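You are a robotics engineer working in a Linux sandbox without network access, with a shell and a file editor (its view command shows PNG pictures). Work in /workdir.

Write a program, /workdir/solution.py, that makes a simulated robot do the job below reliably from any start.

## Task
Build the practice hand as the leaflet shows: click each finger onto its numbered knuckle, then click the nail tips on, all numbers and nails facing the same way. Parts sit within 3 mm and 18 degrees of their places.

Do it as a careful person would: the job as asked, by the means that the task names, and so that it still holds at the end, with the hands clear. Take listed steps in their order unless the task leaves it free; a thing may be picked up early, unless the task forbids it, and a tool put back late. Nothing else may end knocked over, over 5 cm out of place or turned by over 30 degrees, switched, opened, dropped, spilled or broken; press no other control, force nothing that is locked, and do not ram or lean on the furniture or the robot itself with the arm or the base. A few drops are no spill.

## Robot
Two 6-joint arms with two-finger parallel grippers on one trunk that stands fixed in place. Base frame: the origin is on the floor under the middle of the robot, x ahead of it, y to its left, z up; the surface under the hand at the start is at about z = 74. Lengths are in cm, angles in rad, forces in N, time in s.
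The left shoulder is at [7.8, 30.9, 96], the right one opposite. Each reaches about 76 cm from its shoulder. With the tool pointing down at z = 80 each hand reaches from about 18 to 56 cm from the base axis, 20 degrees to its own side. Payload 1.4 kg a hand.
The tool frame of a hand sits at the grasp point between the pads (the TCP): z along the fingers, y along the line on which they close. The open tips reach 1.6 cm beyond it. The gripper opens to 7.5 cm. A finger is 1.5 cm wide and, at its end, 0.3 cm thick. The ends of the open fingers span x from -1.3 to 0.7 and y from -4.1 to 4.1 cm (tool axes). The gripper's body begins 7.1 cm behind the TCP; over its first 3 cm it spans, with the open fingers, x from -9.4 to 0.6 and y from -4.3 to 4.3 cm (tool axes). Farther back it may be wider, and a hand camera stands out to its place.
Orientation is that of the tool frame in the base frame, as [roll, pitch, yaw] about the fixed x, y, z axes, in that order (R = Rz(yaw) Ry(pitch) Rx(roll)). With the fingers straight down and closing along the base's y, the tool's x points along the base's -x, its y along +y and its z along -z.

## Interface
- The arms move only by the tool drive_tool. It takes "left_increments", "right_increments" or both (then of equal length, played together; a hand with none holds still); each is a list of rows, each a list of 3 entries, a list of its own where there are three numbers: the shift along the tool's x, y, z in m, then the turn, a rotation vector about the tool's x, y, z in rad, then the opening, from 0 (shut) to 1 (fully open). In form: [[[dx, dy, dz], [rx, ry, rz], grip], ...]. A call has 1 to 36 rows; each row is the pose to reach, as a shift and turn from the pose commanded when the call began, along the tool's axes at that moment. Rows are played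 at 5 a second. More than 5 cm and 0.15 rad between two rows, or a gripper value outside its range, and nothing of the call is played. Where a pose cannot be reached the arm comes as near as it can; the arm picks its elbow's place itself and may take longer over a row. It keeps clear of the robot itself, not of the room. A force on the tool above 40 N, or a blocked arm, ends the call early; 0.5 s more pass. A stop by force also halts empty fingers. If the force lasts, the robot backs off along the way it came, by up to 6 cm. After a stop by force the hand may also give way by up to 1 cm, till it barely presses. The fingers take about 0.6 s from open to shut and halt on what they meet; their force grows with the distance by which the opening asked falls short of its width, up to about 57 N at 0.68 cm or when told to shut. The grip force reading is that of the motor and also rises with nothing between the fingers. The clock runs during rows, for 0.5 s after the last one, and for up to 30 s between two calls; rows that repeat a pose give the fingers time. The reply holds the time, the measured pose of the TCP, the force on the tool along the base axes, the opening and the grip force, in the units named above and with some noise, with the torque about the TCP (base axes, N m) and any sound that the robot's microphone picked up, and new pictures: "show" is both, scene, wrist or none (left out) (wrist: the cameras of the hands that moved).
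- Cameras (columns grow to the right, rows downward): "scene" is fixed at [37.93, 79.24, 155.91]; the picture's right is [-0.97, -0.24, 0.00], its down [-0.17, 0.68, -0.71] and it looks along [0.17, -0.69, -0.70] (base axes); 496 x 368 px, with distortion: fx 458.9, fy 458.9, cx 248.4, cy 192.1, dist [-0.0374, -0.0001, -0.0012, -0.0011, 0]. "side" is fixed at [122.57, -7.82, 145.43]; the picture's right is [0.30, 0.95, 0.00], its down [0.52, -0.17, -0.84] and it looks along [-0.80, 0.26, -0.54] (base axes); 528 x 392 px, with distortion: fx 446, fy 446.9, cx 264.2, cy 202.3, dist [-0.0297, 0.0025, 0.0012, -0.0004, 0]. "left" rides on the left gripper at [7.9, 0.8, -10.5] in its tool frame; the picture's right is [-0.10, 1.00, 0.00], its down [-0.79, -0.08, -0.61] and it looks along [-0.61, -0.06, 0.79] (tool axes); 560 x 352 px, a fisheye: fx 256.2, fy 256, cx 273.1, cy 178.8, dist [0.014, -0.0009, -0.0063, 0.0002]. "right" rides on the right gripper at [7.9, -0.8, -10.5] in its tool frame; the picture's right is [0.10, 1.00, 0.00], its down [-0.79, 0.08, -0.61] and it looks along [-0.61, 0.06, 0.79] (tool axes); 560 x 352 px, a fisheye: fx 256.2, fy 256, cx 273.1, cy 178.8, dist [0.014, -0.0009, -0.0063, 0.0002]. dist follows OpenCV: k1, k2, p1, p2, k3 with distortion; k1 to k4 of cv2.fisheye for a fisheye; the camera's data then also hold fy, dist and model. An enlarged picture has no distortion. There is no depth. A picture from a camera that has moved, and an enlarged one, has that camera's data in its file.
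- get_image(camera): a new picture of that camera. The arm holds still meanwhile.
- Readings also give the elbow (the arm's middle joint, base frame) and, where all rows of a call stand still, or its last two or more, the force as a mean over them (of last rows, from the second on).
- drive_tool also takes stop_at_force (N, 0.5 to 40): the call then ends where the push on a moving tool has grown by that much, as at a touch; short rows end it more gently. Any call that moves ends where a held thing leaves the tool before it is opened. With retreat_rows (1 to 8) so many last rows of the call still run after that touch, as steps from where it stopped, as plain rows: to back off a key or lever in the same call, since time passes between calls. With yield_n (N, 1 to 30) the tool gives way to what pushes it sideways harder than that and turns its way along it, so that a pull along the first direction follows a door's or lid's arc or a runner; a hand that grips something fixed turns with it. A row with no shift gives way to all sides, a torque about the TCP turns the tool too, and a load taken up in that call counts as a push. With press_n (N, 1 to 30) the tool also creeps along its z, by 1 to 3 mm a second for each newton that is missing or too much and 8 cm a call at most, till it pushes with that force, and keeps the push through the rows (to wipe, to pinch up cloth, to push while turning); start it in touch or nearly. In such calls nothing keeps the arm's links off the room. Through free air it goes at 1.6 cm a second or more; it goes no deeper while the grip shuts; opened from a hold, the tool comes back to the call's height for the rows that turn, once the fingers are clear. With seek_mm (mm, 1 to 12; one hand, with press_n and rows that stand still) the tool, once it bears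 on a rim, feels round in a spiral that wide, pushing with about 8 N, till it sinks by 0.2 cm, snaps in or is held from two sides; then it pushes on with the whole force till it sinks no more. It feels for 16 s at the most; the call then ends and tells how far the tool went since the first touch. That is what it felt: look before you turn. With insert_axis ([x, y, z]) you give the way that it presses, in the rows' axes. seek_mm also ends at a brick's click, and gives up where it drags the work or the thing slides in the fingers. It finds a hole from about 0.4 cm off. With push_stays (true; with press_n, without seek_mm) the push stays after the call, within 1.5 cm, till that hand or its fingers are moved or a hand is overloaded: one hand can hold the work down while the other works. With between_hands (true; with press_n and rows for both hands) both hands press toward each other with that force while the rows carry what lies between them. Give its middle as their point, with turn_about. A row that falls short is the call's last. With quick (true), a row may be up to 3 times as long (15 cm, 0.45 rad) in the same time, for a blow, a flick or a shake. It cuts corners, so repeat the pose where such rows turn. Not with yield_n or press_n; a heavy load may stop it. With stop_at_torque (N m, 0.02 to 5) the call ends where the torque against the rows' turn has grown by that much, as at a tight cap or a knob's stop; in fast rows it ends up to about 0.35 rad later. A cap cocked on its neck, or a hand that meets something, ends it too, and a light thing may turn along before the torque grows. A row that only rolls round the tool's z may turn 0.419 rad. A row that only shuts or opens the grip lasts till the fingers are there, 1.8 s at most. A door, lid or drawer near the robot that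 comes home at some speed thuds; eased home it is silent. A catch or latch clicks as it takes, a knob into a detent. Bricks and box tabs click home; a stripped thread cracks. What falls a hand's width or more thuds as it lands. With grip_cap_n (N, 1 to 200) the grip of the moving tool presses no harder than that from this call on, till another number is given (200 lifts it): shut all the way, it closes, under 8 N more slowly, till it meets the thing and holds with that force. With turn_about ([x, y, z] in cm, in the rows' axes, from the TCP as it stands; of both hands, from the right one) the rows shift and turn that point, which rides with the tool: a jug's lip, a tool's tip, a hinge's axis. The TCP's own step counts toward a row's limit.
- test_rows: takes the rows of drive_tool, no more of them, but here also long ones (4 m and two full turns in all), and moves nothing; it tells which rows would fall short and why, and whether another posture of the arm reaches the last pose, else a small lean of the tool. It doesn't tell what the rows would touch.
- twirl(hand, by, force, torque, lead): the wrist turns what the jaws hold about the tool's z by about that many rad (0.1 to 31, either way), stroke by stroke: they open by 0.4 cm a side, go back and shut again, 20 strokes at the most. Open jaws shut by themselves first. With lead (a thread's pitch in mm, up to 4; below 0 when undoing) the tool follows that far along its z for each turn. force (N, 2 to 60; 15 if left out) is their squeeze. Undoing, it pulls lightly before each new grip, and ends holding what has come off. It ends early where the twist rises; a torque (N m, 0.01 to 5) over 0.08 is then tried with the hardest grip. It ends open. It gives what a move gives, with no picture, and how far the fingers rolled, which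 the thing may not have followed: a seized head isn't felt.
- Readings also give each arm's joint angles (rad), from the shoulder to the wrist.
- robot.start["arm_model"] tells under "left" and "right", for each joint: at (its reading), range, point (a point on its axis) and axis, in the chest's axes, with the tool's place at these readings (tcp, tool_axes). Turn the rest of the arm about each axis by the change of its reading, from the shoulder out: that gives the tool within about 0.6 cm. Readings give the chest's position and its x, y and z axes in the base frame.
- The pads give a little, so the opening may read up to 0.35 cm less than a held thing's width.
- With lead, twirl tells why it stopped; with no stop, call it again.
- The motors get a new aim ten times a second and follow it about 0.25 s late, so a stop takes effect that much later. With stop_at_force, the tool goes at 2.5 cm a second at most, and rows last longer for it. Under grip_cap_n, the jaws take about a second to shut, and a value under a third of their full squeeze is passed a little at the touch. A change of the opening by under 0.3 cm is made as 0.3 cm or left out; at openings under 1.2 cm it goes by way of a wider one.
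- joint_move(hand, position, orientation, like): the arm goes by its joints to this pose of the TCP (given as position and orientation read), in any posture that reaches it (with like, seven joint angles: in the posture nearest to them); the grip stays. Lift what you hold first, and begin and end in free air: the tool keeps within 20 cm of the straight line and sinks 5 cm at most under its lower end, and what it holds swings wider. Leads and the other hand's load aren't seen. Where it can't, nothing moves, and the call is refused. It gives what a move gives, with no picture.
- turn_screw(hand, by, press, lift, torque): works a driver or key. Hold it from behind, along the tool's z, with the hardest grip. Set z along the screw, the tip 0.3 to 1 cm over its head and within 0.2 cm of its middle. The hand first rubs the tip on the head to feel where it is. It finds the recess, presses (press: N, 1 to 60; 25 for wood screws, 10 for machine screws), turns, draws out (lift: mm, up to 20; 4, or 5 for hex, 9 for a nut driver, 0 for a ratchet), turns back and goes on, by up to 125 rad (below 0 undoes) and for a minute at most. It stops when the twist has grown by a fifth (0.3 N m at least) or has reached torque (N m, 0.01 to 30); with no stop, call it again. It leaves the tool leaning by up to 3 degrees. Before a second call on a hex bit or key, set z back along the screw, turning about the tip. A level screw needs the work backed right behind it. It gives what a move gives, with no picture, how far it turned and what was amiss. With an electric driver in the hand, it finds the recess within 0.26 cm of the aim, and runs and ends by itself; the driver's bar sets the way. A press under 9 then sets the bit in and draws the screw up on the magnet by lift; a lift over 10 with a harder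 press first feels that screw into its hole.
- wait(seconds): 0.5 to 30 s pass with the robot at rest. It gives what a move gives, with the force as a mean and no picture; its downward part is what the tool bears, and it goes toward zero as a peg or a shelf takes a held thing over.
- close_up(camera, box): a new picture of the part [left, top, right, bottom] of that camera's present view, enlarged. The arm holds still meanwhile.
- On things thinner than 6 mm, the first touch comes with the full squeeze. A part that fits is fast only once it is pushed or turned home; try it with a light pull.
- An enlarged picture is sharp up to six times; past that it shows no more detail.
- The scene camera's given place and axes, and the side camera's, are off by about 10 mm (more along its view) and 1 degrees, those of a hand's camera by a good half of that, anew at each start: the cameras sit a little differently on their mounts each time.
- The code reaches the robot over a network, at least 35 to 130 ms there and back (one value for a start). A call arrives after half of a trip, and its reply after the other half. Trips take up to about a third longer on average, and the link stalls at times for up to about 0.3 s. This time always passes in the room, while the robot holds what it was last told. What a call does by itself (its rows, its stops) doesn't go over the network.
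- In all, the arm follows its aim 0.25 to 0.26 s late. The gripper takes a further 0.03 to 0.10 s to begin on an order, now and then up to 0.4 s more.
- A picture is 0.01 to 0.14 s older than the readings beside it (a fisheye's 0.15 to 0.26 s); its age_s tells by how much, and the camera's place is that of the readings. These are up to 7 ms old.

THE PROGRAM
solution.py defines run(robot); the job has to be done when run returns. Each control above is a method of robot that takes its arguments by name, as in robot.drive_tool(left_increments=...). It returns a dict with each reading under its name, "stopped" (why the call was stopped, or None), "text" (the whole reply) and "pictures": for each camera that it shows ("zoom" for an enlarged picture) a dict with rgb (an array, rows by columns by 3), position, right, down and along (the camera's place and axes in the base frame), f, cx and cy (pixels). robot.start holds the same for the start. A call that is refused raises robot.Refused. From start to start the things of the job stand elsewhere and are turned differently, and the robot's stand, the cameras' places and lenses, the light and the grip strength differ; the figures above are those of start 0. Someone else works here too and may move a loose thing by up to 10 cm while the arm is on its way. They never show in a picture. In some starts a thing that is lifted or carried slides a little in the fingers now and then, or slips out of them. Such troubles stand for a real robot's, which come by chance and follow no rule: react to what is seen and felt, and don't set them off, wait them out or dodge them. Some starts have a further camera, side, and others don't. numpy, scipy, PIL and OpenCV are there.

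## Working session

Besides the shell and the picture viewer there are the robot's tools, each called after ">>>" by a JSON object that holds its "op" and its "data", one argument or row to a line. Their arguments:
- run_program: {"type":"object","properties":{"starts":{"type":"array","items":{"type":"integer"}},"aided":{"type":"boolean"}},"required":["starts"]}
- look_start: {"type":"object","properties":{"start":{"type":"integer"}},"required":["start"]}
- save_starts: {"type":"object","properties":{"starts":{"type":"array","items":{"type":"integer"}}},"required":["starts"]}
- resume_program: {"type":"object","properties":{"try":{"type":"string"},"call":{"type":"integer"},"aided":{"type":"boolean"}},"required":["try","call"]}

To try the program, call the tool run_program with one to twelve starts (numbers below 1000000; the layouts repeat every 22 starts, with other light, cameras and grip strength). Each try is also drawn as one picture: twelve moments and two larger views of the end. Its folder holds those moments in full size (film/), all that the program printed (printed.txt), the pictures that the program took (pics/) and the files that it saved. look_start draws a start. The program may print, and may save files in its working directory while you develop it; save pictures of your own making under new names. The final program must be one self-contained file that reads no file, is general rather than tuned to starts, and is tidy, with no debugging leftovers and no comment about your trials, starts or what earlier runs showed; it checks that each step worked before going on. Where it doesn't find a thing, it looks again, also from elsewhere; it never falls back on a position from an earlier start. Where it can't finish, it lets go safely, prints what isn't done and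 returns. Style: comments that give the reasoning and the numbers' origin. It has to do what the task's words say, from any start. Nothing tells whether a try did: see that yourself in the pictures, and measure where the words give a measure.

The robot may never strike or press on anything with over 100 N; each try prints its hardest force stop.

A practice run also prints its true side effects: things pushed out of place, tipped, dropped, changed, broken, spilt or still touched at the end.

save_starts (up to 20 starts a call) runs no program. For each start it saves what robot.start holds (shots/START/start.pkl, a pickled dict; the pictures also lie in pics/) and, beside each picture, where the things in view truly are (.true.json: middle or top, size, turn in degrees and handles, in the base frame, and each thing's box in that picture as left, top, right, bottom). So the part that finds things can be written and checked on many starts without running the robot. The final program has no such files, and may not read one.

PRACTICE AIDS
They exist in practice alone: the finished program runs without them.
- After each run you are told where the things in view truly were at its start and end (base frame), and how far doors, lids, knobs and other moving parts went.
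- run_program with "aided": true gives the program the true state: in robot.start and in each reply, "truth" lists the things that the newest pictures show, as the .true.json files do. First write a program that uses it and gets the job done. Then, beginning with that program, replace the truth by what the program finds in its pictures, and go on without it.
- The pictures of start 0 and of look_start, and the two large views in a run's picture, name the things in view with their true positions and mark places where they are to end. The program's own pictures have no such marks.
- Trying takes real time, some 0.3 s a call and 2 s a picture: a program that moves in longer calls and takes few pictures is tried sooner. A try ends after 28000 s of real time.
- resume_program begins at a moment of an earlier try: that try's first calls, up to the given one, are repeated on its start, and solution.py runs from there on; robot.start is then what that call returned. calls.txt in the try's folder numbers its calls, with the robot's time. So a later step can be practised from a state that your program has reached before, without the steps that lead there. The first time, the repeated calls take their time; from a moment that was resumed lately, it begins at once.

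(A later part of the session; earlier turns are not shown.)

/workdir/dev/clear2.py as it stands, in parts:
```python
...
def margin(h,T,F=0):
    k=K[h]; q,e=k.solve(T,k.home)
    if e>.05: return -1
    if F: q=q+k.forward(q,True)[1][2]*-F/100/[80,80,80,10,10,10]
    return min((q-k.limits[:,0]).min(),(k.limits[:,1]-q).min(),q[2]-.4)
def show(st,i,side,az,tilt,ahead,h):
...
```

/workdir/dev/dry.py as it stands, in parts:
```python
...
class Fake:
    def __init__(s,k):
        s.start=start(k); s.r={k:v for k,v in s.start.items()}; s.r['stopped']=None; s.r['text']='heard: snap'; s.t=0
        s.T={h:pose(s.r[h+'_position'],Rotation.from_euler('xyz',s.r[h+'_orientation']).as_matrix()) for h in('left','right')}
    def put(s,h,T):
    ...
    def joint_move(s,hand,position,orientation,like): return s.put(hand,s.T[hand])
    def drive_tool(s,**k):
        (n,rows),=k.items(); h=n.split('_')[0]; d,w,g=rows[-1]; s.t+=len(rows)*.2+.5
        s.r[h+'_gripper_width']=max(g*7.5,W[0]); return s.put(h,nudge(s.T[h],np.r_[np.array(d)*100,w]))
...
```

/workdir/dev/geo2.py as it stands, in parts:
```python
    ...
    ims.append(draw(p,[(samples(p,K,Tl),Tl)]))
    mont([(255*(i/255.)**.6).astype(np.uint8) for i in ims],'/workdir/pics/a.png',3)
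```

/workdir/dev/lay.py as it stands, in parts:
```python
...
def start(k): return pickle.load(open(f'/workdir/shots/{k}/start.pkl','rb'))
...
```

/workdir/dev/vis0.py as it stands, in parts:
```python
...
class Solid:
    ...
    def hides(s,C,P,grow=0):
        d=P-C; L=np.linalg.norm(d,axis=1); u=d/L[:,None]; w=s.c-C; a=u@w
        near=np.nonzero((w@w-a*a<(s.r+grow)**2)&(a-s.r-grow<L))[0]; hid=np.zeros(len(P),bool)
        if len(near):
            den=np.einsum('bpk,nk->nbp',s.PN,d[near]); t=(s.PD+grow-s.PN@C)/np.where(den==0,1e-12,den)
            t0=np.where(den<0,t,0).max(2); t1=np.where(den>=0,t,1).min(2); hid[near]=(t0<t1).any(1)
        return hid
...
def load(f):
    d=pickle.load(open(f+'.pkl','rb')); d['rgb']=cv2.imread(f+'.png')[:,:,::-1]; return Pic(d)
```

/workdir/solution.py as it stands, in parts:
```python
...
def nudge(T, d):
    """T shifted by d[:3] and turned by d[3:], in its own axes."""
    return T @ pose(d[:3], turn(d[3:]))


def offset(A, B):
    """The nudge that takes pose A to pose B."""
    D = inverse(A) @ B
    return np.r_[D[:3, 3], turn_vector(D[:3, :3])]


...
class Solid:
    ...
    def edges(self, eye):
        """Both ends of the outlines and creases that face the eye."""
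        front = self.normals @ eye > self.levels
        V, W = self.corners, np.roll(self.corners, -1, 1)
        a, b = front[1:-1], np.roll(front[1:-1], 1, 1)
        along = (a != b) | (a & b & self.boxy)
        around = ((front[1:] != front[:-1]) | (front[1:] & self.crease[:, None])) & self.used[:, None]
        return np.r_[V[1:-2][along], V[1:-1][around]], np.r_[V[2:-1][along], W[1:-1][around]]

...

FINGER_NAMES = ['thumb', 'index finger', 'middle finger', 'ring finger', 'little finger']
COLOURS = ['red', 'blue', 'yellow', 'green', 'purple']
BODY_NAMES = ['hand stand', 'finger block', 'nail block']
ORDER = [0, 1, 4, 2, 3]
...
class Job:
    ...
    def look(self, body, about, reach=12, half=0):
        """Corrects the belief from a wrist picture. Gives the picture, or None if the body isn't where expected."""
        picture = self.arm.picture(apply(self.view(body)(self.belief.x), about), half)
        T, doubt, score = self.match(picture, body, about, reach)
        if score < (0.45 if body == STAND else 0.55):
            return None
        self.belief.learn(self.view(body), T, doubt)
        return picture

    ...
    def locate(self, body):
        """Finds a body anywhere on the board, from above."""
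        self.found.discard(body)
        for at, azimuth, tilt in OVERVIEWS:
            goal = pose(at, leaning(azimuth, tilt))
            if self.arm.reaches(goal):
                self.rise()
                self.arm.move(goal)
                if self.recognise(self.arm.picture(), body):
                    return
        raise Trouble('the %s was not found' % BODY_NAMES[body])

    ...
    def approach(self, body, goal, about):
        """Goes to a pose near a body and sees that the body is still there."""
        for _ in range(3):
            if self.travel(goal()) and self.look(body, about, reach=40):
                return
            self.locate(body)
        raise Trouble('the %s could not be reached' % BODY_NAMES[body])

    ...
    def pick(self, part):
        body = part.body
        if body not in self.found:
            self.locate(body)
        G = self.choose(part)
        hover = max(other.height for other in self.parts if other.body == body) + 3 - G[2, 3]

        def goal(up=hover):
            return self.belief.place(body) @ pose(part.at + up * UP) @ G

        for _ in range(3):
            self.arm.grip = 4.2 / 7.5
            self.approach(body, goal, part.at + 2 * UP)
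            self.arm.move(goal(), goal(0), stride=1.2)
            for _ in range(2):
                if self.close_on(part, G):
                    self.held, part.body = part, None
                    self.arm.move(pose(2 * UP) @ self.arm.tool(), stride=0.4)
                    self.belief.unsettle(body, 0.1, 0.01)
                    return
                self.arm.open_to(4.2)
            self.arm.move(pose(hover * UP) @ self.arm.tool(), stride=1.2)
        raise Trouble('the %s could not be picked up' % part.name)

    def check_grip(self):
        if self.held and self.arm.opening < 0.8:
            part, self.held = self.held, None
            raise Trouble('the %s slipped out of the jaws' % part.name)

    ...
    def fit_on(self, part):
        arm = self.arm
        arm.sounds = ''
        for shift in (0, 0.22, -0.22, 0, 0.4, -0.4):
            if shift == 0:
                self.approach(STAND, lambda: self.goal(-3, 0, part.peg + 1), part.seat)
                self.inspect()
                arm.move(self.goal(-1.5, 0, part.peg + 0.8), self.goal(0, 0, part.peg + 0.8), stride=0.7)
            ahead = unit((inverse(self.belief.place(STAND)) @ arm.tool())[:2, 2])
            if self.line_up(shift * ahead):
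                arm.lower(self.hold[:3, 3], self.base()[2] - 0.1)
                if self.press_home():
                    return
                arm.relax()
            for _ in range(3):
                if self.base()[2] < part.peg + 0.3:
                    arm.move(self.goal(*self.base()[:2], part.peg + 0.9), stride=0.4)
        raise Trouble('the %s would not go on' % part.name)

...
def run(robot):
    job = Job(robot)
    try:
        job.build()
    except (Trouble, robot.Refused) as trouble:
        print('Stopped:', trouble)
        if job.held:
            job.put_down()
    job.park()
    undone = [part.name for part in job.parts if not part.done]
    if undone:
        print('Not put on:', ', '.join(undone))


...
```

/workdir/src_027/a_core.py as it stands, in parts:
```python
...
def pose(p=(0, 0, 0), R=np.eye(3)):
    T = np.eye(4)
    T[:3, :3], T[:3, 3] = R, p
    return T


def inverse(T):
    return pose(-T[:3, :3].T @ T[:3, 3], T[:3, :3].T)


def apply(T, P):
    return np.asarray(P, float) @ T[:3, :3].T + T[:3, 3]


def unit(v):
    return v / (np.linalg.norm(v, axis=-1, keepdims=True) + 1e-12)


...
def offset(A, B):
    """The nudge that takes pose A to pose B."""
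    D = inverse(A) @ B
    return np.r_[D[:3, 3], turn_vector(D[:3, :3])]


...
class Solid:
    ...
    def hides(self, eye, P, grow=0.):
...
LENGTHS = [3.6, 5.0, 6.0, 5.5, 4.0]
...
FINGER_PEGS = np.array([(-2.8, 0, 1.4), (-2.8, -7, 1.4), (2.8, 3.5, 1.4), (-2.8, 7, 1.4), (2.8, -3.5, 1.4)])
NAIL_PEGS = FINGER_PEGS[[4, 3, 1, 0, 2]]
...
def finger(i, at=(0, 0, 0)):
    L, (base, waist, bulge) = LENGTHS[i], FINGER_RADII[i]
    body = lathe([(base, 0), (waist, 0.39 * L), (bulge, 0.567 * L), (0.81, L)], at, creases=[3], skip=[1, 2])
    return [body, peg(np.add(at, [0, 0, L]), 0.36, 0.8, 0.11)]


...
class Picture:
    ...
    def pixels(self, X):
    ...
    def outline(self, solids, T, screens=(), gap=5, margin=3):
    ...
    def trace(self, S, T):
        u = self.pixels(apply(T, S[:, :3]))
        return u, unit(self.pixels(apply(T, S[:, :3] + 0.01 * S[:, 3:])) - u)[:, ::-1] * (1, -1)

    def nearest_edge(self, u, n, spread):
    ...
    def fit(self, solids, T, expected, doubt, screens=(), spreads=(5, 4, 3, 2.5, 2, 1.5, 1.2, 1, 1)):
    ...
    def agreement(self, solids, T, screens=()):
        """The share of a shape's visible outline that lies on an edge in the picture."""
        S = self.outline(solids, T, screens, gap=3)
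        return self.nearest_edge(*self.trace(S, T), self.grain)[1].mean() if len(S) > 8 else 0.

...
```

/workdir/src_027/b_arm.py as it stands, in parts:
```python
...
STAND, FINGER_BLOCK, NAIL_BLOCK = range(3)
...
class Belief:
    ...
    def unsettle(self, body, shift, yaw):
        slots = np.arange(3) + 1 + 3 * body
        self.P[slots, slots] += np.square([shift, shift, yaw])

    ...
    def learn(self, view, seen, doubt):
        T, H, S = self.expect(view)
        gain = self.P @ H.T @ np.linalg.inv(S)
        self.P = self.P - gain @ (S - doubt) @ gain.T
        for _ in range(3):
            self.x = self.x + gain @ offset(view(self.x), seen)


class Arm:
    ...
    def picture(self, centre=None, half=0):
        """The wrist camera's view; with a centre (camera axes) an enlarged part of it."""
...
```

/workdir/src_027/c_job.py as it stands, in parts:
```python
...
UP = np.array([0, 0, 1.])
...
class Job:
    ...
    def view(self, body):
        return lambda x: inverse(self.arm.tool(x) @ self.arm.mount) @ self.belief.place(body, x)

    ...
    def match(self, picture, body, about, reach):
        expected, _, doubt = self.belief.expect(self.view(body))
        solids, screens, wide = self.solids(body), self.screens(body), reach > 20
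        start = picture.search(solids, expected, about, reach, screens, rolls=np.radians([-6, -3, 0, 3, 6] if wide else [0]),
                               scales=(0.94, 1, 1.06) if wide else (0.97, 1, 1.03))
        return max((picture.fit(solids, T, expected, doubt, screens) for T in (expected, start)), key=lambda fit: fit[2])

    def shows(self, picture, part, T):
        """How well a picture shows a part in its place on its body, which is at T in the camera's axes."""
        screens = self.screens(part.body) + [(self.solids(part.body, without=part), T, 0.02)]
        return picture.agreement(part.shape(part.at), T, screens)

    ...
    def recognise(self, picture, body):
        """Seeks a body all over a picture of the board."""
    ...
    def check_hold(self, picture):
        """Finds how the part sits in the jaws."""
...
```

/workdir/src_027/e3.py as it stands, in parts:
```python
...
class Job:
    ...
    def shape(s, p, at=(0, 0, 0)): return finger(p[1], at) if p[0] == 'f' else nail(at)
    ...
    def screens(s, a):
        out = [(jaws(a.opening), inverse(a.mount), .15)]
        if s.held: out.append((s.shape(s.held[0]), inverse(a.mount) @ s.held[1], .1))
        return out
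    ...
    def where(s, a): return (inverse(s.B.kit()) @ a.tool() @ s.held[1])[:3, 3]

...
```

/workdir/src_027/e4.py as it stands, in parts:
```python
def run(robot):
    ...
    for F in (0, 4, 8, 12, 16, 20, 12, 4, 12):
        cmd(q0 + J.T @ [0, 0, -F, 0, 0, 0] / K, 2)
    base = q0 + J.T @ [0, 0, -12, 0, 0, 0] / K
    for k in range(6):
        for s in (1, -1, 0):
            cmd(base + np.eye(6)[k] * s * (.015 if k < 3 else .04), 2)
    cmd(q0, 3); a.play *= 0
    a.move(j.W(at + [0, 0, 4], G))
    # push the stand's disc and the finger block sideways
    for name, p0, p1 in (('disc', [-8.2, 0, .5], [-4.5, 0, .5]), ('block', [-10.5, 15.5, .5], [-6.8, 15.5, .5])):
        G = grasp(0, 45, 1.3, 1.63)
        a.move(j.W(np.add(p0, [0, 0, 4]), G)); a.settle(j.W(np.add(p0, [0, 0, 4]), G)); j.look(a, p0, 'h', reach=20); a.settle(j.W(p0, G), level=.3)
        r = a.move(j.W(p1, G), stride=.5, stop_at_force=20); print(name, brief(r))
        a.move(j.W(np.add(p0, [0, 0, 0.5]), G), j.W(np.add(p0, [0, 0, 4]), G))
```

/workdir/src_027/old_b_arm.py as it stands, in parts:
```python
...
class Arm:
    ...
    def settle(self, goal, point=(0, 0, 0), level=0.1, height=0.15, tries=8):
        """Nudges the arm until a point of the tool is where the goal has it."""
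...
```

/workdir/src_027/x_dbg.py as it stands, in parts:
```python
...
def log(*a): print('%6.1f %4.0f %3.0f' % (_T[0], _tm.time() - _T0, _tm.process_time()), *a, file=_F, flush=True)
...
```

```bash
cd /workdir && cat > dev/snaps.py <<'E'
import pickle,glob,sys,os
os.environ['OMP_NUM_THREADS']='1';os.environ['OPENBLAS_NUM_THREADS']='1'
for f in ('a_core','b_arm','c_job'): exec(open(f'/workdir/src/{f}.py').read())
cv2.setNumThreads(1)
np.set_printoptions(precision=2,suppress=True,linewidth=200)
def snaps(d):
    with open(d+'/snaps.pkl','rb') as f:
        while True:
            try: yield pickle.load(f)
            except EOFError: return
class Fake: start=pickle.load(open('/workdir/shots/0/start.pkl','rb'))
Arm.anchor=lambda s:None; Arm.calibrate=lambda s:np.eye(4)
def restore(s):
    j=Job(Fake); j.belief.x=s['x'].copy(); j.belief.P=s['P'].copy(); a=j.arm=j.arms[s['side']]
    for k in ('q','aim','slack','mount','opening'): setattr(a,k,s[k])
    for p,(b,at) in zip(j.parts,s['parts']): p.body,p.at=b,at
    j.held=None if s['held'] is None else j.parts[s['held']]; j.hold=s['hold']; j.first_hold=s['first_hold']; j.found=set(s['found'])
    return j,Picture(dict(s['shot'],rgb=cv2.imdecode(s['shot']['png'],1)))
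E
cat > dev/score.py <<'E'
exec(open('/workdir/dev/snaps.py').read())
from multiprocessing import Pool
def sc(j,pic,body,T):
    solids=j.solids(body); S=pic.outline(solids,T,j.screens(body))
    if len(S)<12: return 0,0
    hit=pic.nearest_edge(*pic.trace(S,T),pic.grain)[1]; eye=inverse(T)[:3,3]
    inner=np.any([s.hides(eye,S[:,:3]+15*unit(S[:,:3]-eye)) for s in solids],0)
    return hit.mean(),np.average(hit,weights=np.where(inner,.25,1))
def one(d):
    out=[];rng=np.random.default_rng(1)
    for s in snaps(d):
        if s['kind']!='match' or s['args'][2]!=40: continue
        body=s['args'][0]
        for k in range(4):
            j,pic=restore(s); r=0
            if k:
                r=[0,rng.uniform(.7,2),rng.uniform(2,4),rng.uniform(4,10)][k];a=rng.uniform(0,7); j.belief.x[1+3*body:4+3*body]+=[r*np.cos(a),r*np.sin(a),rng.normal()*.05]
            if k and len(sys.argv)>2: j.belief.unsettle(body,float(sys.argv[2]),.03)
            T,doubt,q=j.match(pic,*s['args'])
            if k==0: T0=T
            ab=np.array(s['args'][1],float)
            out.append((body,s['side']=='right',k,np.linalg.norm(apply(T,ab)-apply(T0,ab)),*sc(j,pic,body,T),-1 if s['held'] is None else s['held']))
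    return out
if __name__=='__main__':
    with Pool(os.cpu_count()) as p: R=np.array(sum(p.map(one,sorted(glob.glob('/workdir/runs/%s_start*'%sys.argv[1]))),[]))
    np.save('/tmp/R.npy',R)
    for body in range(3):
      for right in (0,1):
        B=R[(R[:,0]==body)&(R[:,1]==right)]
        if not len(B): continue
        for name,m in (('true',B[:,2]==0),('recovered',(B[:,2]>0)&(B[:,3]<.4)),('wrong',(B[:,2]>0)&(B[:,3]>.8))):
            if m.any(): print(body,right,name,m.sum(),'plain',np.percentile(B[m,4],[0,5,50,95,100]),'weighted',np.percentile(B[m,5],[0,5,50,95,100]))
E
nproc; time python3 dev/score.py 027
```

```text
2
0 0 true 100 plain [0.61 0.64 0.73 0.78 0.8 ] weighted [0.64 0.67 0.76 0.81 0.82]
0 0 recovered 77 plain [0.33 0.38 0.66 0.77 0.79] weighted [0.23 0.34 0.65 0.78 0.82]
0 0 wrong 198 plain [0.1  0.14 0.25 0.5  0.58] weighted [0.1  0.14 0.24 0.49 0.6 ]
0 1 true 20 plain [0.49 0.54 0.62 0.68 0.7 ] weighted [0.59 0.63 0.68 0.76 0.78]
0 1 recovered 19 plain [0.54 0.56 0.61 0.67 0.68] weighted [0.58 0.6  0.67 0.72 0.74]
0 1 wrong 31 plain [0.14 0.15 0.2  0.35 0.5 ] weighted [0.13 0.14 0.2  0.43 0.61]
1 0 true 60 plain [0.7  0.73 0.8  0.83 0.84] weighted [0.72 0.78 0.83 0.86 0.86]
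1 0 recovered 49 plain [0.54 0.67 0.78 0.83 0.85] weighted [0.58 0.76 0.83 0.86 0.86]
1 0 wrong 131 plain [0.08 0.1  0.24 0.37 0.42] weighted [0.05 0.07 0.23 0.45 0.54]
2 0 true 40 plain [0.72 0.73 0.8  0.85 0.86] weighted [0.72 0.73 0.83 0.86 0.88]
2 0 recovered 51 plain [0.54 0.65 0.79 0.84 0.86] weighted [0.64 0.69 0.81 0.85 0.88]
2 0 wrong 58 plain [0.05 0.08 0.17 0.41 0.48] weighted [0.04 0.05 0.19 0.47 0.59]
2 1 true 20 plain [0.65 0.68 0.76 0.82 0.83] weighted [0.73 0.74 0.81 0.85 0.86]
2 1 recovered 24 plain [0.6  0.67 0.76 0.81 0.81] weighted [0.67 0.74 0.8  0.83 0.84]
2 1 wrong 35 plain [0.1  0.13 0.22 0.37 0.41] weighted [0.09 0.1  0.19 0.44 0.46]
real	1m13.803s
user	2m19.455s
sys	0m5.151s
```

```bash
cd /workdir && grep -h LOCATED runs/027_start*/log.txt runs/026_start*/log.txt | awk '{k=$5; a[k]=a[k]" "$6 $7 $8} END{for(k in a)print k,a[k]}' | tr -d '[' | cut -c1-600
cat > dev/ident.py <<'E'
exec(open('/workdir/dev/snaps.py').read())
from scipy.optimize import linear_sum_assignment as lsa
import itertools
for d in sorted(glob.glob('/workdir/runs/%s_start*'%sys.argv[1])):
    done=set(); line=d.split('_')[-1]
    for s in snaps(d):
        body=s['args'][0]
        if s['kind']!='recognise' or body==0 or body in done: continue
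        done.add(body); j,pic=restore(s); j.recognise(pic,body); T=j.view(body)(j.belief.x)
        if body==1:
            M=np.array([[pic.agreement(finger(i,at),T,j.screens(1)) for at in FINGER_PEGS] for i in range(5)])
            M2=[]
            for i in range(5):
                row=[]
                for at in FINGER_PEGS:
                    so=finger(i,at); S=pic.outline(so,T,j.screens(1),gap=1.5); S=S[S[:,2]>at[2]+LENGTHS[i]-.1]
                    row.append(pic.nearest_edge(*pic.trace(S,T),1)[1].mean() if len(S) else 0)
                M2.append(row)
            for m in (M,np.array(M2)):
                tot=sorted((m[range(5),p].sum(),p) for p in itertools.permutations(range(5)))[::-1]
                line+=' | %s %.2f'%(''.join(map(str,tot[0][1])),tot[0][0]-tot[1][0])
        else:
            for at in NAIL_PEGS:
                u=pic.pixels(apply(T,at+np.array([(-.885,y,z) for y in(-.2,0,.2) for z in(1.6,2,2.4,2.8)]))).round().astype(int)
                line+=' %s'%np.median(pic.rgb[u[:,1],u[:,0]],0).astype(int)
    print(line)
E
python3 dev/ident.py 027
```

```text
0  0.77,0.75,0.75, 0.75,0.74,0.66, 0.79,0.78,0.59, 0.81,0.81,0.66, 0.78,0.76,0.73, 0.78,0.74,0.67, 0.69,0.69,0.57, 0.69,0.5,0.49, 0.77,0.77,0.77, 0.79,0.79,0.78, 0.78,0.78,0.77, 0.78,0.77,0.69, 0.77,0.77,0.76, 0.62,0.62,0.62, 0.79,0.79,0.78, 0.72,0.72,0.55, 0.81,0.8,0.65, 0.7,0.69,0.51, 0.79,0.77,0.67, 0.78,0.77,0.72, 0.78,0.78,0.6, 0.8,0.64,0.64, 0.75,0.75,0.63, 0.74,0.74,0.69, 0.81,0.79,0.64,
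1  0.69,0.38,0.29, 0.76,0.43,0.31, 0.79,0.38,0.21, 0.78,0.39,0.21, 0.77,0.39,0.33, 0.73,0.36,0.28, 0.67,0.34,0.18, 0.69,0.34,0.2, 0.78,0.46,0.34, 0.82,0.4,0.2, 0.78,0.35,0.35, 0.74,0.46,0.29, 0.67,0.38,0.22, 0.76,0.37,0.23, 0.69,0.35,0.21, 0.75,0.4,0.31, 0.71,0.33,0.32, 0.71,0.45,0.29, 0.73,0.37,0.34, 0.75,0.37,0.28, 0.78,0.44,0.32, 0.71,0.34,0.22, 0.7,0.41,0.28, 0.77,0.4,0.31,
2  0.77,0.34,0.27, 0.68,0.29,0.28, 0.78,0.35,0.33, 0.79,0.32,0.31, 0.74,0.38,0.28, 0.77,0.41,0.28, 0.7,0.34,0.22, 0.72,0.3,0.27, 0.74,0.34,0.26, 0.78,0.34,0.3, 0.76,0.34,0.26, 0.71,0.39,0.27, 0.75,0.4,0.33, 0.79,0.36,0.29, 0.74,0.3,0.29, 0.8,0.34,0.28, 0.66,0.35,0.28, 0.7,0.35,0.26, 0.75,0.32,0.26, 0.79,0.35,0.29, 0.72,0.32,0.24, 0.71,0.36,0.28, 0.68,0.34,0.23, 0.63,0.27,0.25, 0.83,0.36,0.29,
start0 | 01234 0.31 | 01234 0.42 [130  68  48] [88 78 94] [153 129  85] [ 97 112  77] [100  65  69]
start101 | 01234 0.16 | 01234 0.41 [112  50  32] [55 58 95] [138 111  54] [ 66 102  63] [88 51 70]
start102 | 01234 0.31 | 01234 0.54 [150  84  58] [ 88  81 106] [169 148  96] [112 127  91] [117  77  79]
start103 | 01234 0.28 | 01234 0.60 [131  53  30] [74 63 84] [150 123  65] [102 109  69] [105  60  65]
start104 | 01234 0.12 | 01234 0.46 [128  51  32] [ 67  67 108] [177 133  53] [ 77 118  74] [106  57  81]
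start105 | 01234 0.33 | 01234 0.41 [175 108  75] [92 81 89] [167 142  93] [142 146 100] [120  80  74]
start106 | 01234 0.22 | 01234 0.40 [124  64  40] [60 58 85] [141 118  67] [ 91 104  67] [87 52 59]
start107 | 01234 0.22 | 01234 0.44 [126  67  39] [72 64 81] [141 114  74] [ 85 101  61] [93 53 56]
start108 | 01234 0.14 | 01234 0.46 [154  72  44] [ 83  83 120] [194 156  70] [106 142  85] [129  76  88]
start109 | 01234 0.31 | 01234 0.58 [136  83  54] [ 86  82 102] [153 142  86] [ 74 114  79] [99 68 74]
start111 | 01234 0.19 | 01234 0.55 [108  47  29] [59 62 95] [146 115  50] [ 65 101  64] [87 51 64]
start115 | 01234 0.05 | 01234 0.24 [134  50  33] [ 61  66 115] [181 141  40] [ 66 118  72] [93 53 73]
```

```bash
cd /workdir && cat > dev/leaf.py <<'E'
exec(open('/workdir/dev/snaps.py').read())
tiles=[]
for d in sorted(glob.glob('/workdir/runs/027_start*')):
    for s in snaps(d):
        if s['kind']=='match' and s['held']==6 and s['side']=='right' and s['args'][2]==40:
            j,pic=restore(s); t=cv2.resize(pic.rgb[15:215,60:300,::-1][::-1,::-1],None,fx=2.2,fy=2.2,interpolation=cv2.INTER_CUBIC)
            cv2.putText(t,d[-8:],(5,20),0,.6,(0,255,255)); tiles.append(t); break
cv2.imwrite('pics/a.png',np.vstack([np.hstack(tiles[k:k+3]) for k in (0,3)]))
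E
python3 dev/leaf.py; ls pics | head -50; ls shots/1; head -c 600 shots/1/pics/*scene*.true.json
```

```text
a.png
b.png
m_scene.png
m_side.png
pics
start.pkl
{"time_s": 0.0, "things": [{"name": "practice hand stand", "centre": [52.7, 16.6, 82.5], "size": [13.5, 12.0, 15.5], "yaw": -90.0, "tilt": 0, "foot_top_z": [74.8, 90.3], "box": [197, 164, 245, 226]}, {"name": "practice thumb", "centre": [46.5, 36.4, 78.4], "size": [2.0, 1.9, 4.4], "yaw": -90.0, "tilt": 0, "foot_top_z": [76.2, 80.6], "box": [292, 205, 300, 219]}, {"name": "red nail tip", "centre": [51.8, -6.1, 78.0], "size": [1.6, 1.7, 3.7], "yaw": -90.0, "tilt": 0, "foot_top_z": [76.2, 79.9], "box": [154, 165, 161, 178]}, {"name": "practice index finger", "centre": [46.5, 29.4, 79.1], "size": 
```

View /workdir/pics/a.png

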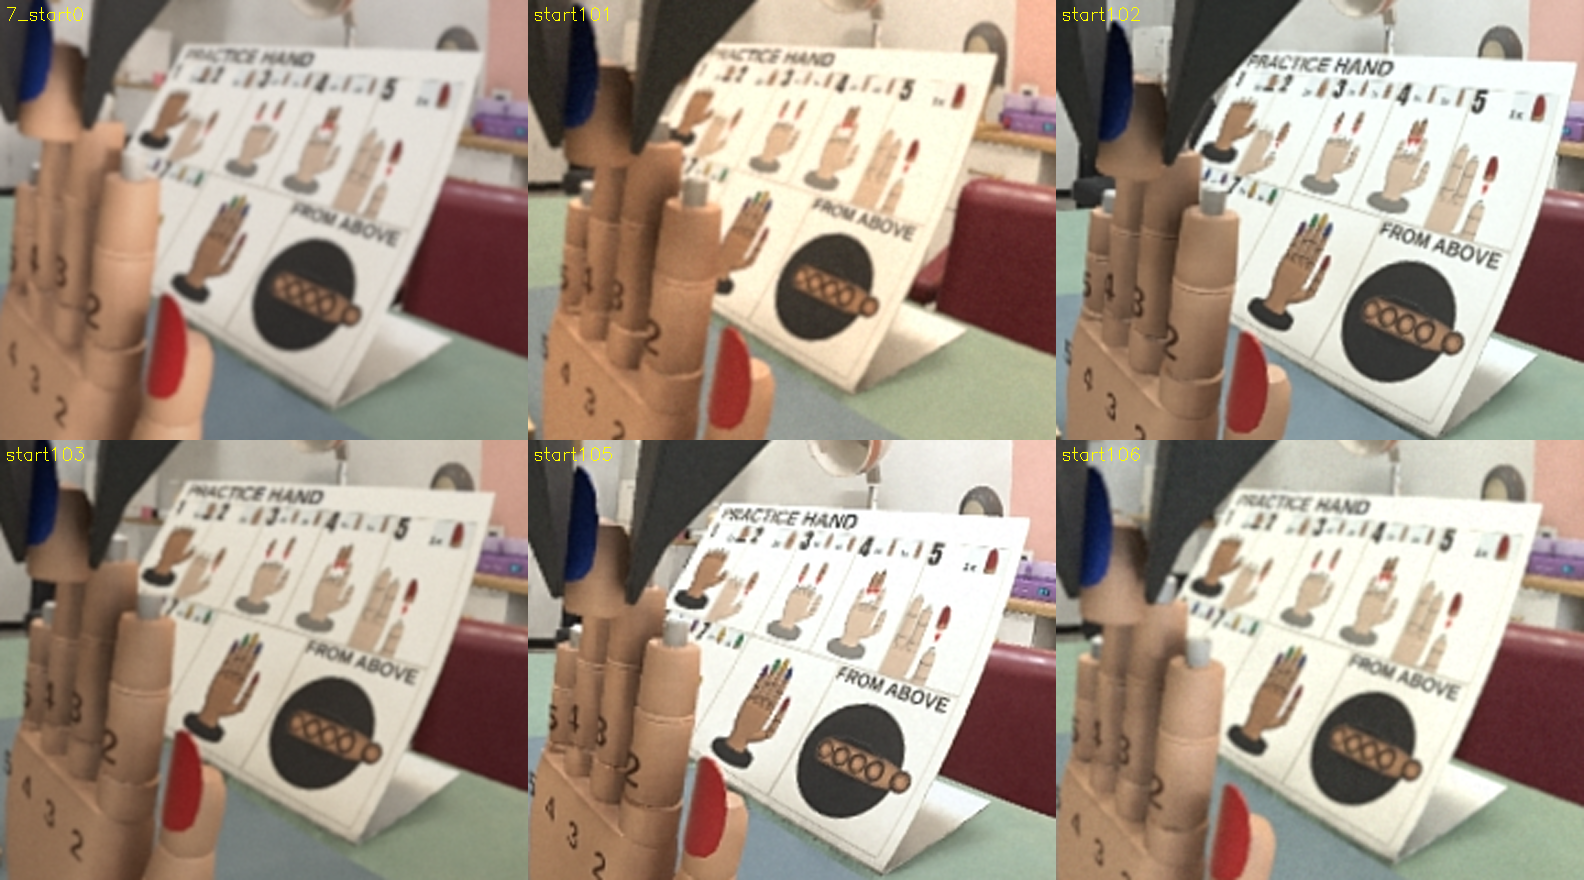

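```bash
cd /workdir && cat > dev/slide.py <<'E'
exec(open('/workdir/dev/snaps.py').read())
from multiprocessing import Pool
def multi(self,picture,lat=.3):
    camera, solids = inverse(self.arm.mount), self.held.shape()
    screens = [self.screens(STAND)[0], (self.solids(STAND), self.view(STAND)(self.belief.x), 0.05)]
    expected, doubt = camera @ self.first_hold, np.diag([.06, .06, .1, .012, .012, .01]) ** 2
    fits = [picture.fit(solids, camera @ self.hold, expected, doubt * w ** 2, screens) for w in (1,2.5)]
    for z in np.arange(-1.8,.7,.3):
        T=expected@pose(z*UP)
        fits.append(picture.fit(solids,T,T,doubt*(lat/.06)**2,screens,spreads=(8,6,5,4,3,2.5,2,2,2)))
    best = max(fit[2] for fit in fits)
    k = next(k for k, fit in enumerate(fits) if fit[2] > best - (0.1 if k<2 else 1e-9))
    self.dbg=(min(k,2),best)
    if best>.45: self.hold=self.arm.mount@fits[k][0]
def one(d):
    out=[];rng=np.random.default_rng(1);seen=set();absent=[]
    for s in snaps(d):
        if s['kind']!='match' or s['args'][2]!=16: continue
        j,pic=restore(s); T,doubt,q=j.match(pic,*s['args']); j.belief.learn(j.view(0),T,doubt)
        if s['held'] is None:
            n=sum(p.body==0 for p in j.parts); V=j.view(0)(j.belief.x); a=[j.shows(pic,j.parts[n-1],V@pose(z*UP)) for z in (0,.4)]
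            b=np.nan
            if n in (2,3,4,7,8,9):
                p=j.parts[n]; p.body,p.at=0,p.seat; b=j.shows(pic,p,V)
            absent.append((n-1,*a,b)); continue
        if s['held'] in seen: continue
        seen.add(s['held']); j.check_hold(pic); H=j.hold
        for z in (0,rng.uniform(.3,.9),rng.uniform(.9,1.6)):
            row=[s['held'],z]
            for f in (Job.check_hold,multi,partial(multi,lat=.18)):
                j.hold=j.first_hold=H@pose(z*UP); f(j,pic); e=offset(H,j.hold); row+=[np.hypot(*e[:2]),abs(e[2])]
            out.append(row)
    return out,absent
if __name__=='__main__':
    with Pool(2) as p: res=p.map(one,sorted(glob.glob('/workdir/runs/027_start*')))
    R=np.array(sum([r[0] for r in res],[])); A=np.array(sum([r[1] for r in res],[]))
    for kind in (0,1):
      for lo,hi in ((-1,.01),(.01,.9),(.9,2)):
        m=(R[:,0]//5==kind)&(R[:,1]>lo)&(R[:,1]<=hi); print(kind,hi,m.sum(),[('med %.2f p90 %.2f bad %d'%(np.median(R[m,c]),np.percentile(R[m,c],90),((R[m,c]>.45)|(R[m,c+1]>.3)).sum())) for c in (2,4,6)])
    for n in range(10):
        a=A[A[:,0]==n]; print(n,'min shown %.2f min margin %.2f'%(a[:,1].min(),(a[:,1]-a[:,2]).min()),'next absent',a[:,3].min().round(2),a[:,3].max().round(2))
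E
time python3 dev/slide.py
```

```text
0 0.01 60 ['med 0.02 p90 0.03 bad 0', 'med 0.02 p90 0.03 bad 0', 'med 0.02 p90 0.03 bad 0']
0 0.9 60 ['med 0.04 p90 0.09 bad 3', 'med 0.05 p90 0.09 bad 2', 'med 0.04 p90 0.08 bad 2']
0 2 60 ['med 0.02 p90 0.16 bad 32', 'med 0.05 p90 0.08 bad 3', 'med 0.04 p90 0.07 bad 3']
1 0.01 60 ['med 0.01 p90 0.03 bad 0', 'med 0.01 p90 0.03 bad 0', 'med 0.01 p90 0.03 bad 0']
1 0.9 60 ['med 0.07 p90 0.21 bad 1', 'med 0.06 p90 0.15 bad 0', 'med 0.05 p90 0.09 bad 0']
1 2 60 ['med 0.12 p90 0.53 bad 20', 'med 0.06 p90 0.15 bad 0', 'med 0.05 p90 0.08 bad 0']
0 min shown 0.76 min margin 0.41 next absent nan nan
1 min shown 0.78 min margin 0.18 next absent 0.06 0.23
2 min shown 0.69 min margin 0.28 next absent 0.06 0.13
3 min shown 0.74 min margin 0.23 next absent 0.04 0.24
4 min shown 0.72 min margin 0.25 next absent nan nan
5 min shown 0.69 min margin 0.19 next absent nan nan
6 min shown 0.56 min margin 0.16 next absent 0.08 0.18
7 min shown 0.54 min margin 0.12 next absent 0.18 0.37
8 min shown 0.49 min margin 0.12 next absent 0.1 0.15
9 min shown 0.53 min margin 0.11 next absent nan nan
real	1m49.886s
user	3m31.094s
sys	0m5.369s
```

```bash
cd /workdir && cat > dev/slide2.py <<'E'
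exec(open('/workdir/dev/snaps.py').read())
from multiprocessing import Pool
def multi(self,picture,H):
    camera, solids = inverse(self.arm.mount), self.held.shape()
    screens = [self.screens(STAND)[0], (self.solids(STAND), self.view(STAND)(self.belief.x), 0.05)]
    expected, doubt = camera @ self.first_hold, np.diag([.06, .06, .1, .012, .012, .01]) ** 2
    f0 = picture.fit(solids, camera @ self.hold, expected, doubt, screens)
    fits=[]
    for z in np.arange(-1.8,.7,.3):
        T=expected@pose(z*UP)
        fits.append(picture.fit(solids,T,T,doubt*9,screens,spreads=(8,6,5,4,3,2.5,2,2,2)))
    f1=max(fits,key=lambda f:f[2]); e0,e1=(offset(H,self.arm.mount@f[0]) for f in (f0,f1))
    return f0[2],f1[2],np.hypot(*e0[:2]),e0[2],np.hypot(*e1[:2]),e1[2]
def one(d):
    out=[];rng=np.random.default_rng(2)
    for s in snaps(d):
        if s['kind']!='match' or s['args'][2]!=16 or s['held'] is None: continue
        j,pic=restore(s); T,doubt,q=j.match(pic,*s['args']); j.belief.learn(j.view(0),T,doubt)
        h=j.hold,j.first_hold; j.check_hold(pic); H=j.hold; j.hold,j.first_hold=h
        out.append((s['held'],0,*multi(j,pic,H)))
        z=rng.uniform(.3,1.3); j.hold=j.first_hold=H@pose(z*UP); out.append((s['held'],z,*multi(j,pic,H)))
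    return out
if __name__=='__main__':
    with Pool(2) as p: R=np.array(sum(p.map(one,sorted(glob.glob('/workdir/runs/027_start*'))),[]))
    for n in range(10):
        a=R[(R[:,0]==n)&(R[:,1]==0)]; b=R[(R[:,0]==n)&(R[:,1]>0)&(abs(R[:,5])>.25)]
        print(n,len(a),'normal gap',np.percentile(a[:,3]-a[:,2],[50,90,100]),'loose err',np.percentile(a[:,6],[50,100]),abs(a[:,7]).max().round(2),'| slid gap',np.percentile(b[:,3]-b[:,2],[0,10,50]),'err',np.percentile(b[:,6],[50,100]),abs(b[:,7]).max().round(2))
E
time python3 dev/slide2.py
```

```text
0 38 normal gap [0.03 0.04 0.36] loose err [0.04 0.08] 0.02 | slid gap [0.29 0.37 0.45] err [0.04 0.09] 0.02
1 33 normal gap [0.03 0.06 0.25] loose err [0.05 0.08] 0.04 | slid gap [0.16 0.18 0.26] err [0.06 0.09] 0.04
2 34 normal gap [0.03 0.05 0.06] loose err [0.05 0.08] 0.04 | slid gap [0.14 0.33 0.38] err [0.05 0.09] 1.23
3 36 normal gap [0.03 0.04 0.05] loose err [0.02 0.09] 0.07 | slid gap [0.12 0.13 0.15] err [0.02 0.09] 0.07
4 30 normal gap [0.03 0.05 0.06] loose err [0.04 0.11] 0.68 | slid gap [0.05 0.06 0.13] err [0.04 0.1 ] 1.02
5 37 normal gap [0.04 0.07 0.09] loose err [0.06 0.1 ] 0.02 | slid gap [0.52 0.57 0.63] err [0.07 0.11] 0.03
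6 28 normal gap [0.03 0.08 0.09] loose err [0.03 0.08] 0.04 | slid gap [0.44 0.57 0.65] err [0.03 0.07] 0.04
7 31 normal gap [0.04 0.05 0.06] loose err [0.04 0.1 ] 0.04 | slid gap [0.22 0.29 0.37] err [0.04 0.11] 0.04
8 28 normal gap [0.03 0.09 0.15] loose err [0.04 0.1 ] 0.05 | slid gap [0.26 0.37 0.45] err [0.04 0.26] 0.08
9 26 normal gap [0.04 0.08 0.09] loose err [0.04 0.23] 0.08 | slid gap [0.27 0.3  0.41] err [0.05 0.25] 0.08
real	1m26.473s
user	2m43.533s
sys	0m4.428s
```

```bash
cd /workdir && cat > src/a_core.py <<'E'
"""Builds the practice hand: five fingers onto their knuckles, then five nail tips onto the fingers.

A peg takes its part from about 3 mm off, but the arms' readings are off by millimetres and degrees. So outlines of
the kit's shapes are fitted to wrist pictures, and a Kalman filter turns each fit into corrections both of where the
things stand and of the arm's joint angles. The last pictures before a part goes down show it and its peg together.

Lengths are in cm, forces in N and angles in rad, except azimuths and tilts (degrees). A pose is a 4 x 4 matrix.
"""
import re
from functools import partial

import cv2
import numpy as np
from scipy.optimize import linear_sum_assignment
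from scipy.spatial.transform import Rotation

# ---------------------------------------------------------------- poses

UP = np.array([0, 0, 1.])


def turn(v):
    return cv2.Rodrigues(np.asarray(v, float))[0]


def pose(p=(0, 0, 0), R=np.eye(3)):
    T = np.eye(4)
    T[:3, :3], T[:3, 3] = R, p
    return T


def inverse(T):
    return pose(-T[:3, :3].T @ T[:3, 3], T[:3, :3].T)


def apply(T, P):
    return np.asarray(P, float) @ T[:3, :3].T + T[:3, 3]


def unit(v):
    return v / (np.linalg.norm(v, axis=-1, keepdims=True) + 1e-12)


def nudge(T, d):
    """T shifted by d[:3] and turned by d[3:], in its own axes."""
    return T @ pose(d[:3], turn(d[3:]))


def offset(A, B):
    """The nudge that takes pose A to pose B."""
    D = inverse(A) @ B
    return np.r_[D[:3, 3], Rotation.from_matrix(D[:3, :3]).as_rotvec()]


def leaning(azimuth, tilt):
    """Tool axes with the jaws leaning from straight down toward an azimuth, and closing level."""
    return turn(np.radians(azimuth) * UP) @ turn([0, -np.radians(tilt), 0]) @ np.diag([-1., 1, -1])


# ---------------------------------------------------------------- shapes

class Solid:
    """A stack of convex rings. It knows which of its edges an eye sees, and what it hides from that eye.

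    Rings in `creases` are sharp and show as lines, rings in `skip` never show, and the upright edges of a `boxy`
    solid show too. A solid that isn't `traced` is too rough for matching and only hides others.
    """

    def __init__(self, rings, creases=(), skip=(), boxy=False, traced=True):
        rings = np.asarray(rings, float)
        self.traced, self.boxy = traced, boxy
        mid = rings.mean(1, keepdims=True)
        cap = np.ones_like(rings[:1])
        V = self.corners = np.concatenate([mid[:1] * cap, rings, mid[-1:] * cap])
        W = np.roll(V, -1, 1)
        N = unit(np.cross(W[1:] - V[:-1], V[1:] - W[:-1]))
        self.normals = N * np.sign(N[0, 0] @ (mid[0, 0] - mid[-1, 0]))
        self.levels = (self.normals * (V[1:] + V[:-1] + W[1:] + W[:-1]) / 4).sum(-1)
        self.crease = np.isin(np.arange(len(rings)), creases)
        self.used = ~np.isin(np.arange(len(rings)), skip)
        # Each slice between two rings is convex. It is taken a little small, so as not to hide its own edges.
        up = self.normals[-1, 0]
        h = mid[:, 0] @ up
        self.wall_normals = np.concatenate([self.normals[1:-1], np.tile([up, -up], (len(h) - 1, 1, 1))], 1)
        self.wall_levels = np.c_[self.levels[1:-1] - 0.015, h[1:] + 1e-3, 1e-3 - h[:-1]]
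        self.wall_levels[-1, -2] -= 0.015
        self.wall_levels[0, -1] -= 0.015
        self.centre = mid.mean((0, 1))
        self.radius = np.linalg.norm(rings - self.centre, axis=-1).max()

    def edges(self, eye):
        """Both ends of the outlines and creases that face the eye."""
        front = self.normals @ eye > self.levels
        V, W = self.corners, np.roll(self.corners, -1, 1)
        a, b = front[1:-1], np.roll(front[1:-1], 1, 1)
        along = (a != b) | (a & b & self.boxy)
        around = ((front[1:] != front[:-1]) | (front[1:] & self.crease[:, None])) & self.used[:, None]
        return np.r_[V[1:-2][along], V[1:-1][around]], np.r_[V[2:-1][along], W[1:-1][around]]

    def hides(self, eye, P, grow=0.):
        """Which lines of sight to the points P pass through the solid, grown by that much."""
        d, w = P - eye, self.centre - eye
        a, r = unit(d) @ w, self.radius + grow
        near = np.nonzero((w @ w - a * a < r * r) & (a - r < np.linalg.norm(d, axis=1)))[0]
        hidden = np.zeros(len(P), bool)
        if len(near):
            rate = np.einsum('bpk,nk->nbp', self.wall_normals, d[near])
            t = (self.wall_levels + grow - self.wall_normals @ eye) / np.where(rate == 0, 1e-12, rate)
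            hidden[near] = (np.where(rate < 0, t, 0).max(2) < np.where(rate >= 0, t, 1).min(2)).any(1)
        return hidden


# The sizes of the kit and of the jaws are measured in enlarged wrist pictures. Each thing has its origin in the middle
# of its foot, z up, and its numbers or nails toward -x. Lists run from the thumb to the little finger.
KNUCKLES = np.array([[0, -6.4, 9.4], [0, -3.225, 13.9], [0, -1.075, 14.3], [0, 1.075, 14.0], [0, 3.225, 13.2]])
KNUCKLE_RADII = [1.09, 0.985, 0.985, 0.985, 0.935]
LENGTHS = [3.6, 5.0, 6.0, 5.5, 4.0]
FINGER_RADII = [(1.02, 0.99, 1.05)] + 3 * [(0.92, 0.892, 0.922)] + [(0.855, 0.834, 0.86)]  # foot, waist, bulge
BLOCK_TOP = 1.4
# Both blocks have the same five pegs; they are listed in the order in which the kit is packed.
FINGER_PEGS = np.array([(x, y, BLOCK_TOP) for x, y in [(-2.8, 0), (-2.8, -7), (2.8, 3.5), (-2.8, 7), (2.8, -3.5)]])
NAIL_PEGS = FINGER_PEGS[[4, 3, 1, 0, 2]]
ROUND = np.c_[np.cos(np.arange(32) * np.pi / 16), np.sin(np.arange(32) * np.pi / 16)]


def lathe(profile, at=(0, 0, 0), **options):
    """A round solid from pairs of radius and height."""
    return Solid([np.c_[r * ROUND, np.full(32, z)] + at for r, z in profile], **options)


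def peg(at, radius, height, chamfer):
    return lathe([(radius, 0), (radius, height - chamfer), (radius - chamfer, height)], at, creases=[1])


def finger(i, at=(0, 0, 0)):
    L, (foot, waist, bulge) = LENGTHS[i], FINGER_RADII[i]
    body = lathe([(foot, 0), (waist, 0.39 * L), (bulge, 0.567 * L), (0.81, L)], at, creases=[3], skip=[1, 2])
    return [body, peg(at + L * UP, 0.36, 0.8, 0.11)]


def nail(at=(0, 0, 0)):
    """A round cap and its curved plate, which is given by heights and half widths."""
    cap = lathe([(0.82, 0), (0.816, 1.45), (0.74, 1.91), (0.53, 2.33)], at, creases=[3], skip=[1, 2])
    t = np.linspace(-1, 1, 9)
    plate = Solid([np.c_[0.66 * (t * w) ** 2 - 0.885, t * w, np.full(9, z)] + at for z, w in
                   [(0.8, 0.28), (1.0, 0.645), (1.63, 0.742), (2.5, 0.716), (3.17, 0.59), (3.69, 0.27)]])
    return [cap, plate]


def stand():
    """The disc, the knuckles with their pegs and, roughly, the palm and the ball of the thumb."""
    solids = [lathe([(5.96, 0), (5.96, 1.46), (5.7, 1.6)])]
    for at, r, root in zip(KNUCKLES, KNUCKLE_RADII, [8.2] + 4 * [12.9]):
        solids.append(lathe([(r, root - at[2]), (r, -0.1), (r - 0.1, 0)], at, creases=[1], skip=[0]))
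        solids.append(peg(at, 0.425, 1.2, 0.13))
    oval = np.sign(ROUND) * abs(ROUND) ** 0.6
    palm = [(1.8, 2.6, 1.4), (1.6, 2.4, 4.5), (1.7, 3.7, 7), (1.5, 4.3, 10.5), (1.2, 4.2, 12.9)]
    solids.append(Solid([np.c_[oval * (a, b), np.full(32, z)] for a, b, z in palm], traced=False))
    ball = [(1.3, -2, 4.8), (1.2, -4.5, 7), (1, -6, 8.5)]
    solids.append(Solid([np.c_[ROUND * (r, 1.3 * r) + (0, y), np.full(32, z)] for r, y, z in ball], traced=False))
    return solids


def block(*peg_size):
    square = np.array([(-1, -1), (1, -1), (1, 1), (-1, 1)])
    slab = Solid([np.c_[square * (4.8 - bevel, 9.2 - bevel), np.full(4, z)]
                  for bevel, z in [(0, 0), (0, BLOCK_TOP - 0.15), (0.15, BLOCK_TOP)]], creases=[1], skip=[0])
    return [slab] + [peg(at, *peg_size) for at in FINGER_PEGS]


def jaws(opening):
    """Both jaws in the tool's axes. A ring is z, the x of its back, and the inner and outer face beyond the opening."""
    rings = [(-3.6, -5.14, 0.24, 1.79), (-1.15, -2.93, 0.1, 0.77), (0.2, -1.7, 0.01, 0.53),
             (1.5, -0.45, 0.01, 0.31), (1.6, -0.35, 0.01, 0.26)]
    y = opening / 2
    return [Solid([[(back, s * (y + inner), z), (0.7, s * (y + inner), z), (0.7, s * (y + outer), z),
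                    (back, s * (y + 0.6 * outer + 0.06), z)] for z, back, inner, outer in rings], boxy=True, skip=[0])
            for s in (-1, 1)]


# ---------------------------------------------------------------- matching shapes to pictures

class Picture:
    """A wrist picture, whole (fisheye) or enlarged. Below, T is a shape's pose in the camera's axes, and screens are
    what may hide the shape, each as (solids, their pose, margin)."""
    FAINT = 1.2  # a step in tone about twice the grain's; an edge of this strength counts half

    def __init__(self, shot):
        self.shot, self.f = shot, shot['f']
        self.fisheye = shot.get('model') == 'fisheye'
        self.centre = np.array([shot['cx'], shot['cy']])
        self.size = np.array(shot['rgb'].shape[1::-1])
        axes = Rotation.from_matrix(np.c_[shot['right'], shot['down'], shot['along']]).as_matrix()
        self.place = pose(shot['position'], axes)
        self.slop = 1 if self.fisheye else 1.7  # pixels by which a true edge may lie off the model's
        self.tones = self.tone(cv2.GaussianBlur(shot['rgb'].astype(np.float32), (0, 0), 0.7 if self.fisheye else 1.1))

    @staticmethod
    def tone(rgb):
        """Brightness, redness and yellowness. The root makes the grain alike in dark and bright places."""
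        r, g, b = np.moveaxis(2 * np.sqrt(rgb + 8), -1, 0)
        return np.stack([(r + g + b) / 3, 1.5 * (r - g), (r + g) / 2 - b], -1)

    def tones_at(self, u):
        return cv2.remap(self.tones, u.astype(np.float32), None, cv2.INTER_LINEAR, borderMode=cv2.BORDER_REPLICATE)

    def pixels(self, X):
        if self.fisheye:
            r = np.hypot(X[..., 0], X[..., 1]) + 1e-9
            t = np.arctan2(r, X[..., 2])
            gain = t * np.polyval([*self.shot['dist'][::-1], 1], t * t) / r
        else:
            gain = 1 / np.maximum(X[..., 2], 1e-3)
        return X[..., :2] * gain[..., None] * (self.f, self.shot.get('fy', self.f)) + self.centre

    def holds(self, u, margin):
        """Which pixels are in the picture. The fisheye is black beyond some 60 degrees (1.04 rad) from its axis."""
        inside = ((u > margin) & (u < self.size - 1 - margin)).all(-1)
        return inside & (np.linalg.norm(u - self.centre, axis=-1) < 1.04 * self.f) if self.fisheye else inside

    def outline(self, solids, T, screens=(), gap=5, margin=3):
        """Points on the visible edges, `gap` pixels apart, each with its edge's direction (in the shape's axes)."""
        eye, found = inverse(T)[:3, 3], []
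        for solid in solids:
            if solid.traced:
                a, b = solid.edges(eye)
                ray = (a + b) / 2 - eye
                length = self.f * np.linalg.norm(np.cross(b - a, ray), axis=1) / (ray * ray).sum(1)
                run = np.cumsum(length)
                at = np.arange(gap / 2, length.sum(), gap)
                k = np.searchsorted(run, at - 1e-6)
                found.append(np.c_[b[k] - ((run[k] - at) / length[k])[:, None] * (b - a)[k], unit((b - a)[k])])
        S = np.concatenate(found)
        X = apply(T, S[:, :3])
        S = S[(X[:, 2] > 2) & self.holds(self.pixels(X), margin)]
        for group, place, grow in [(solids, T, 0), *screens]:
            for solid in group:
                S = S[~solid.hides(inverse(place)[:3, 3], apply(inverse(place) @ T, S[:, :3]), grow)]
        return S

    def trace(self, S, T):
        """An outline's pixels and their normals."""
        u = self.pixels(apply(T, S[:, :3]))
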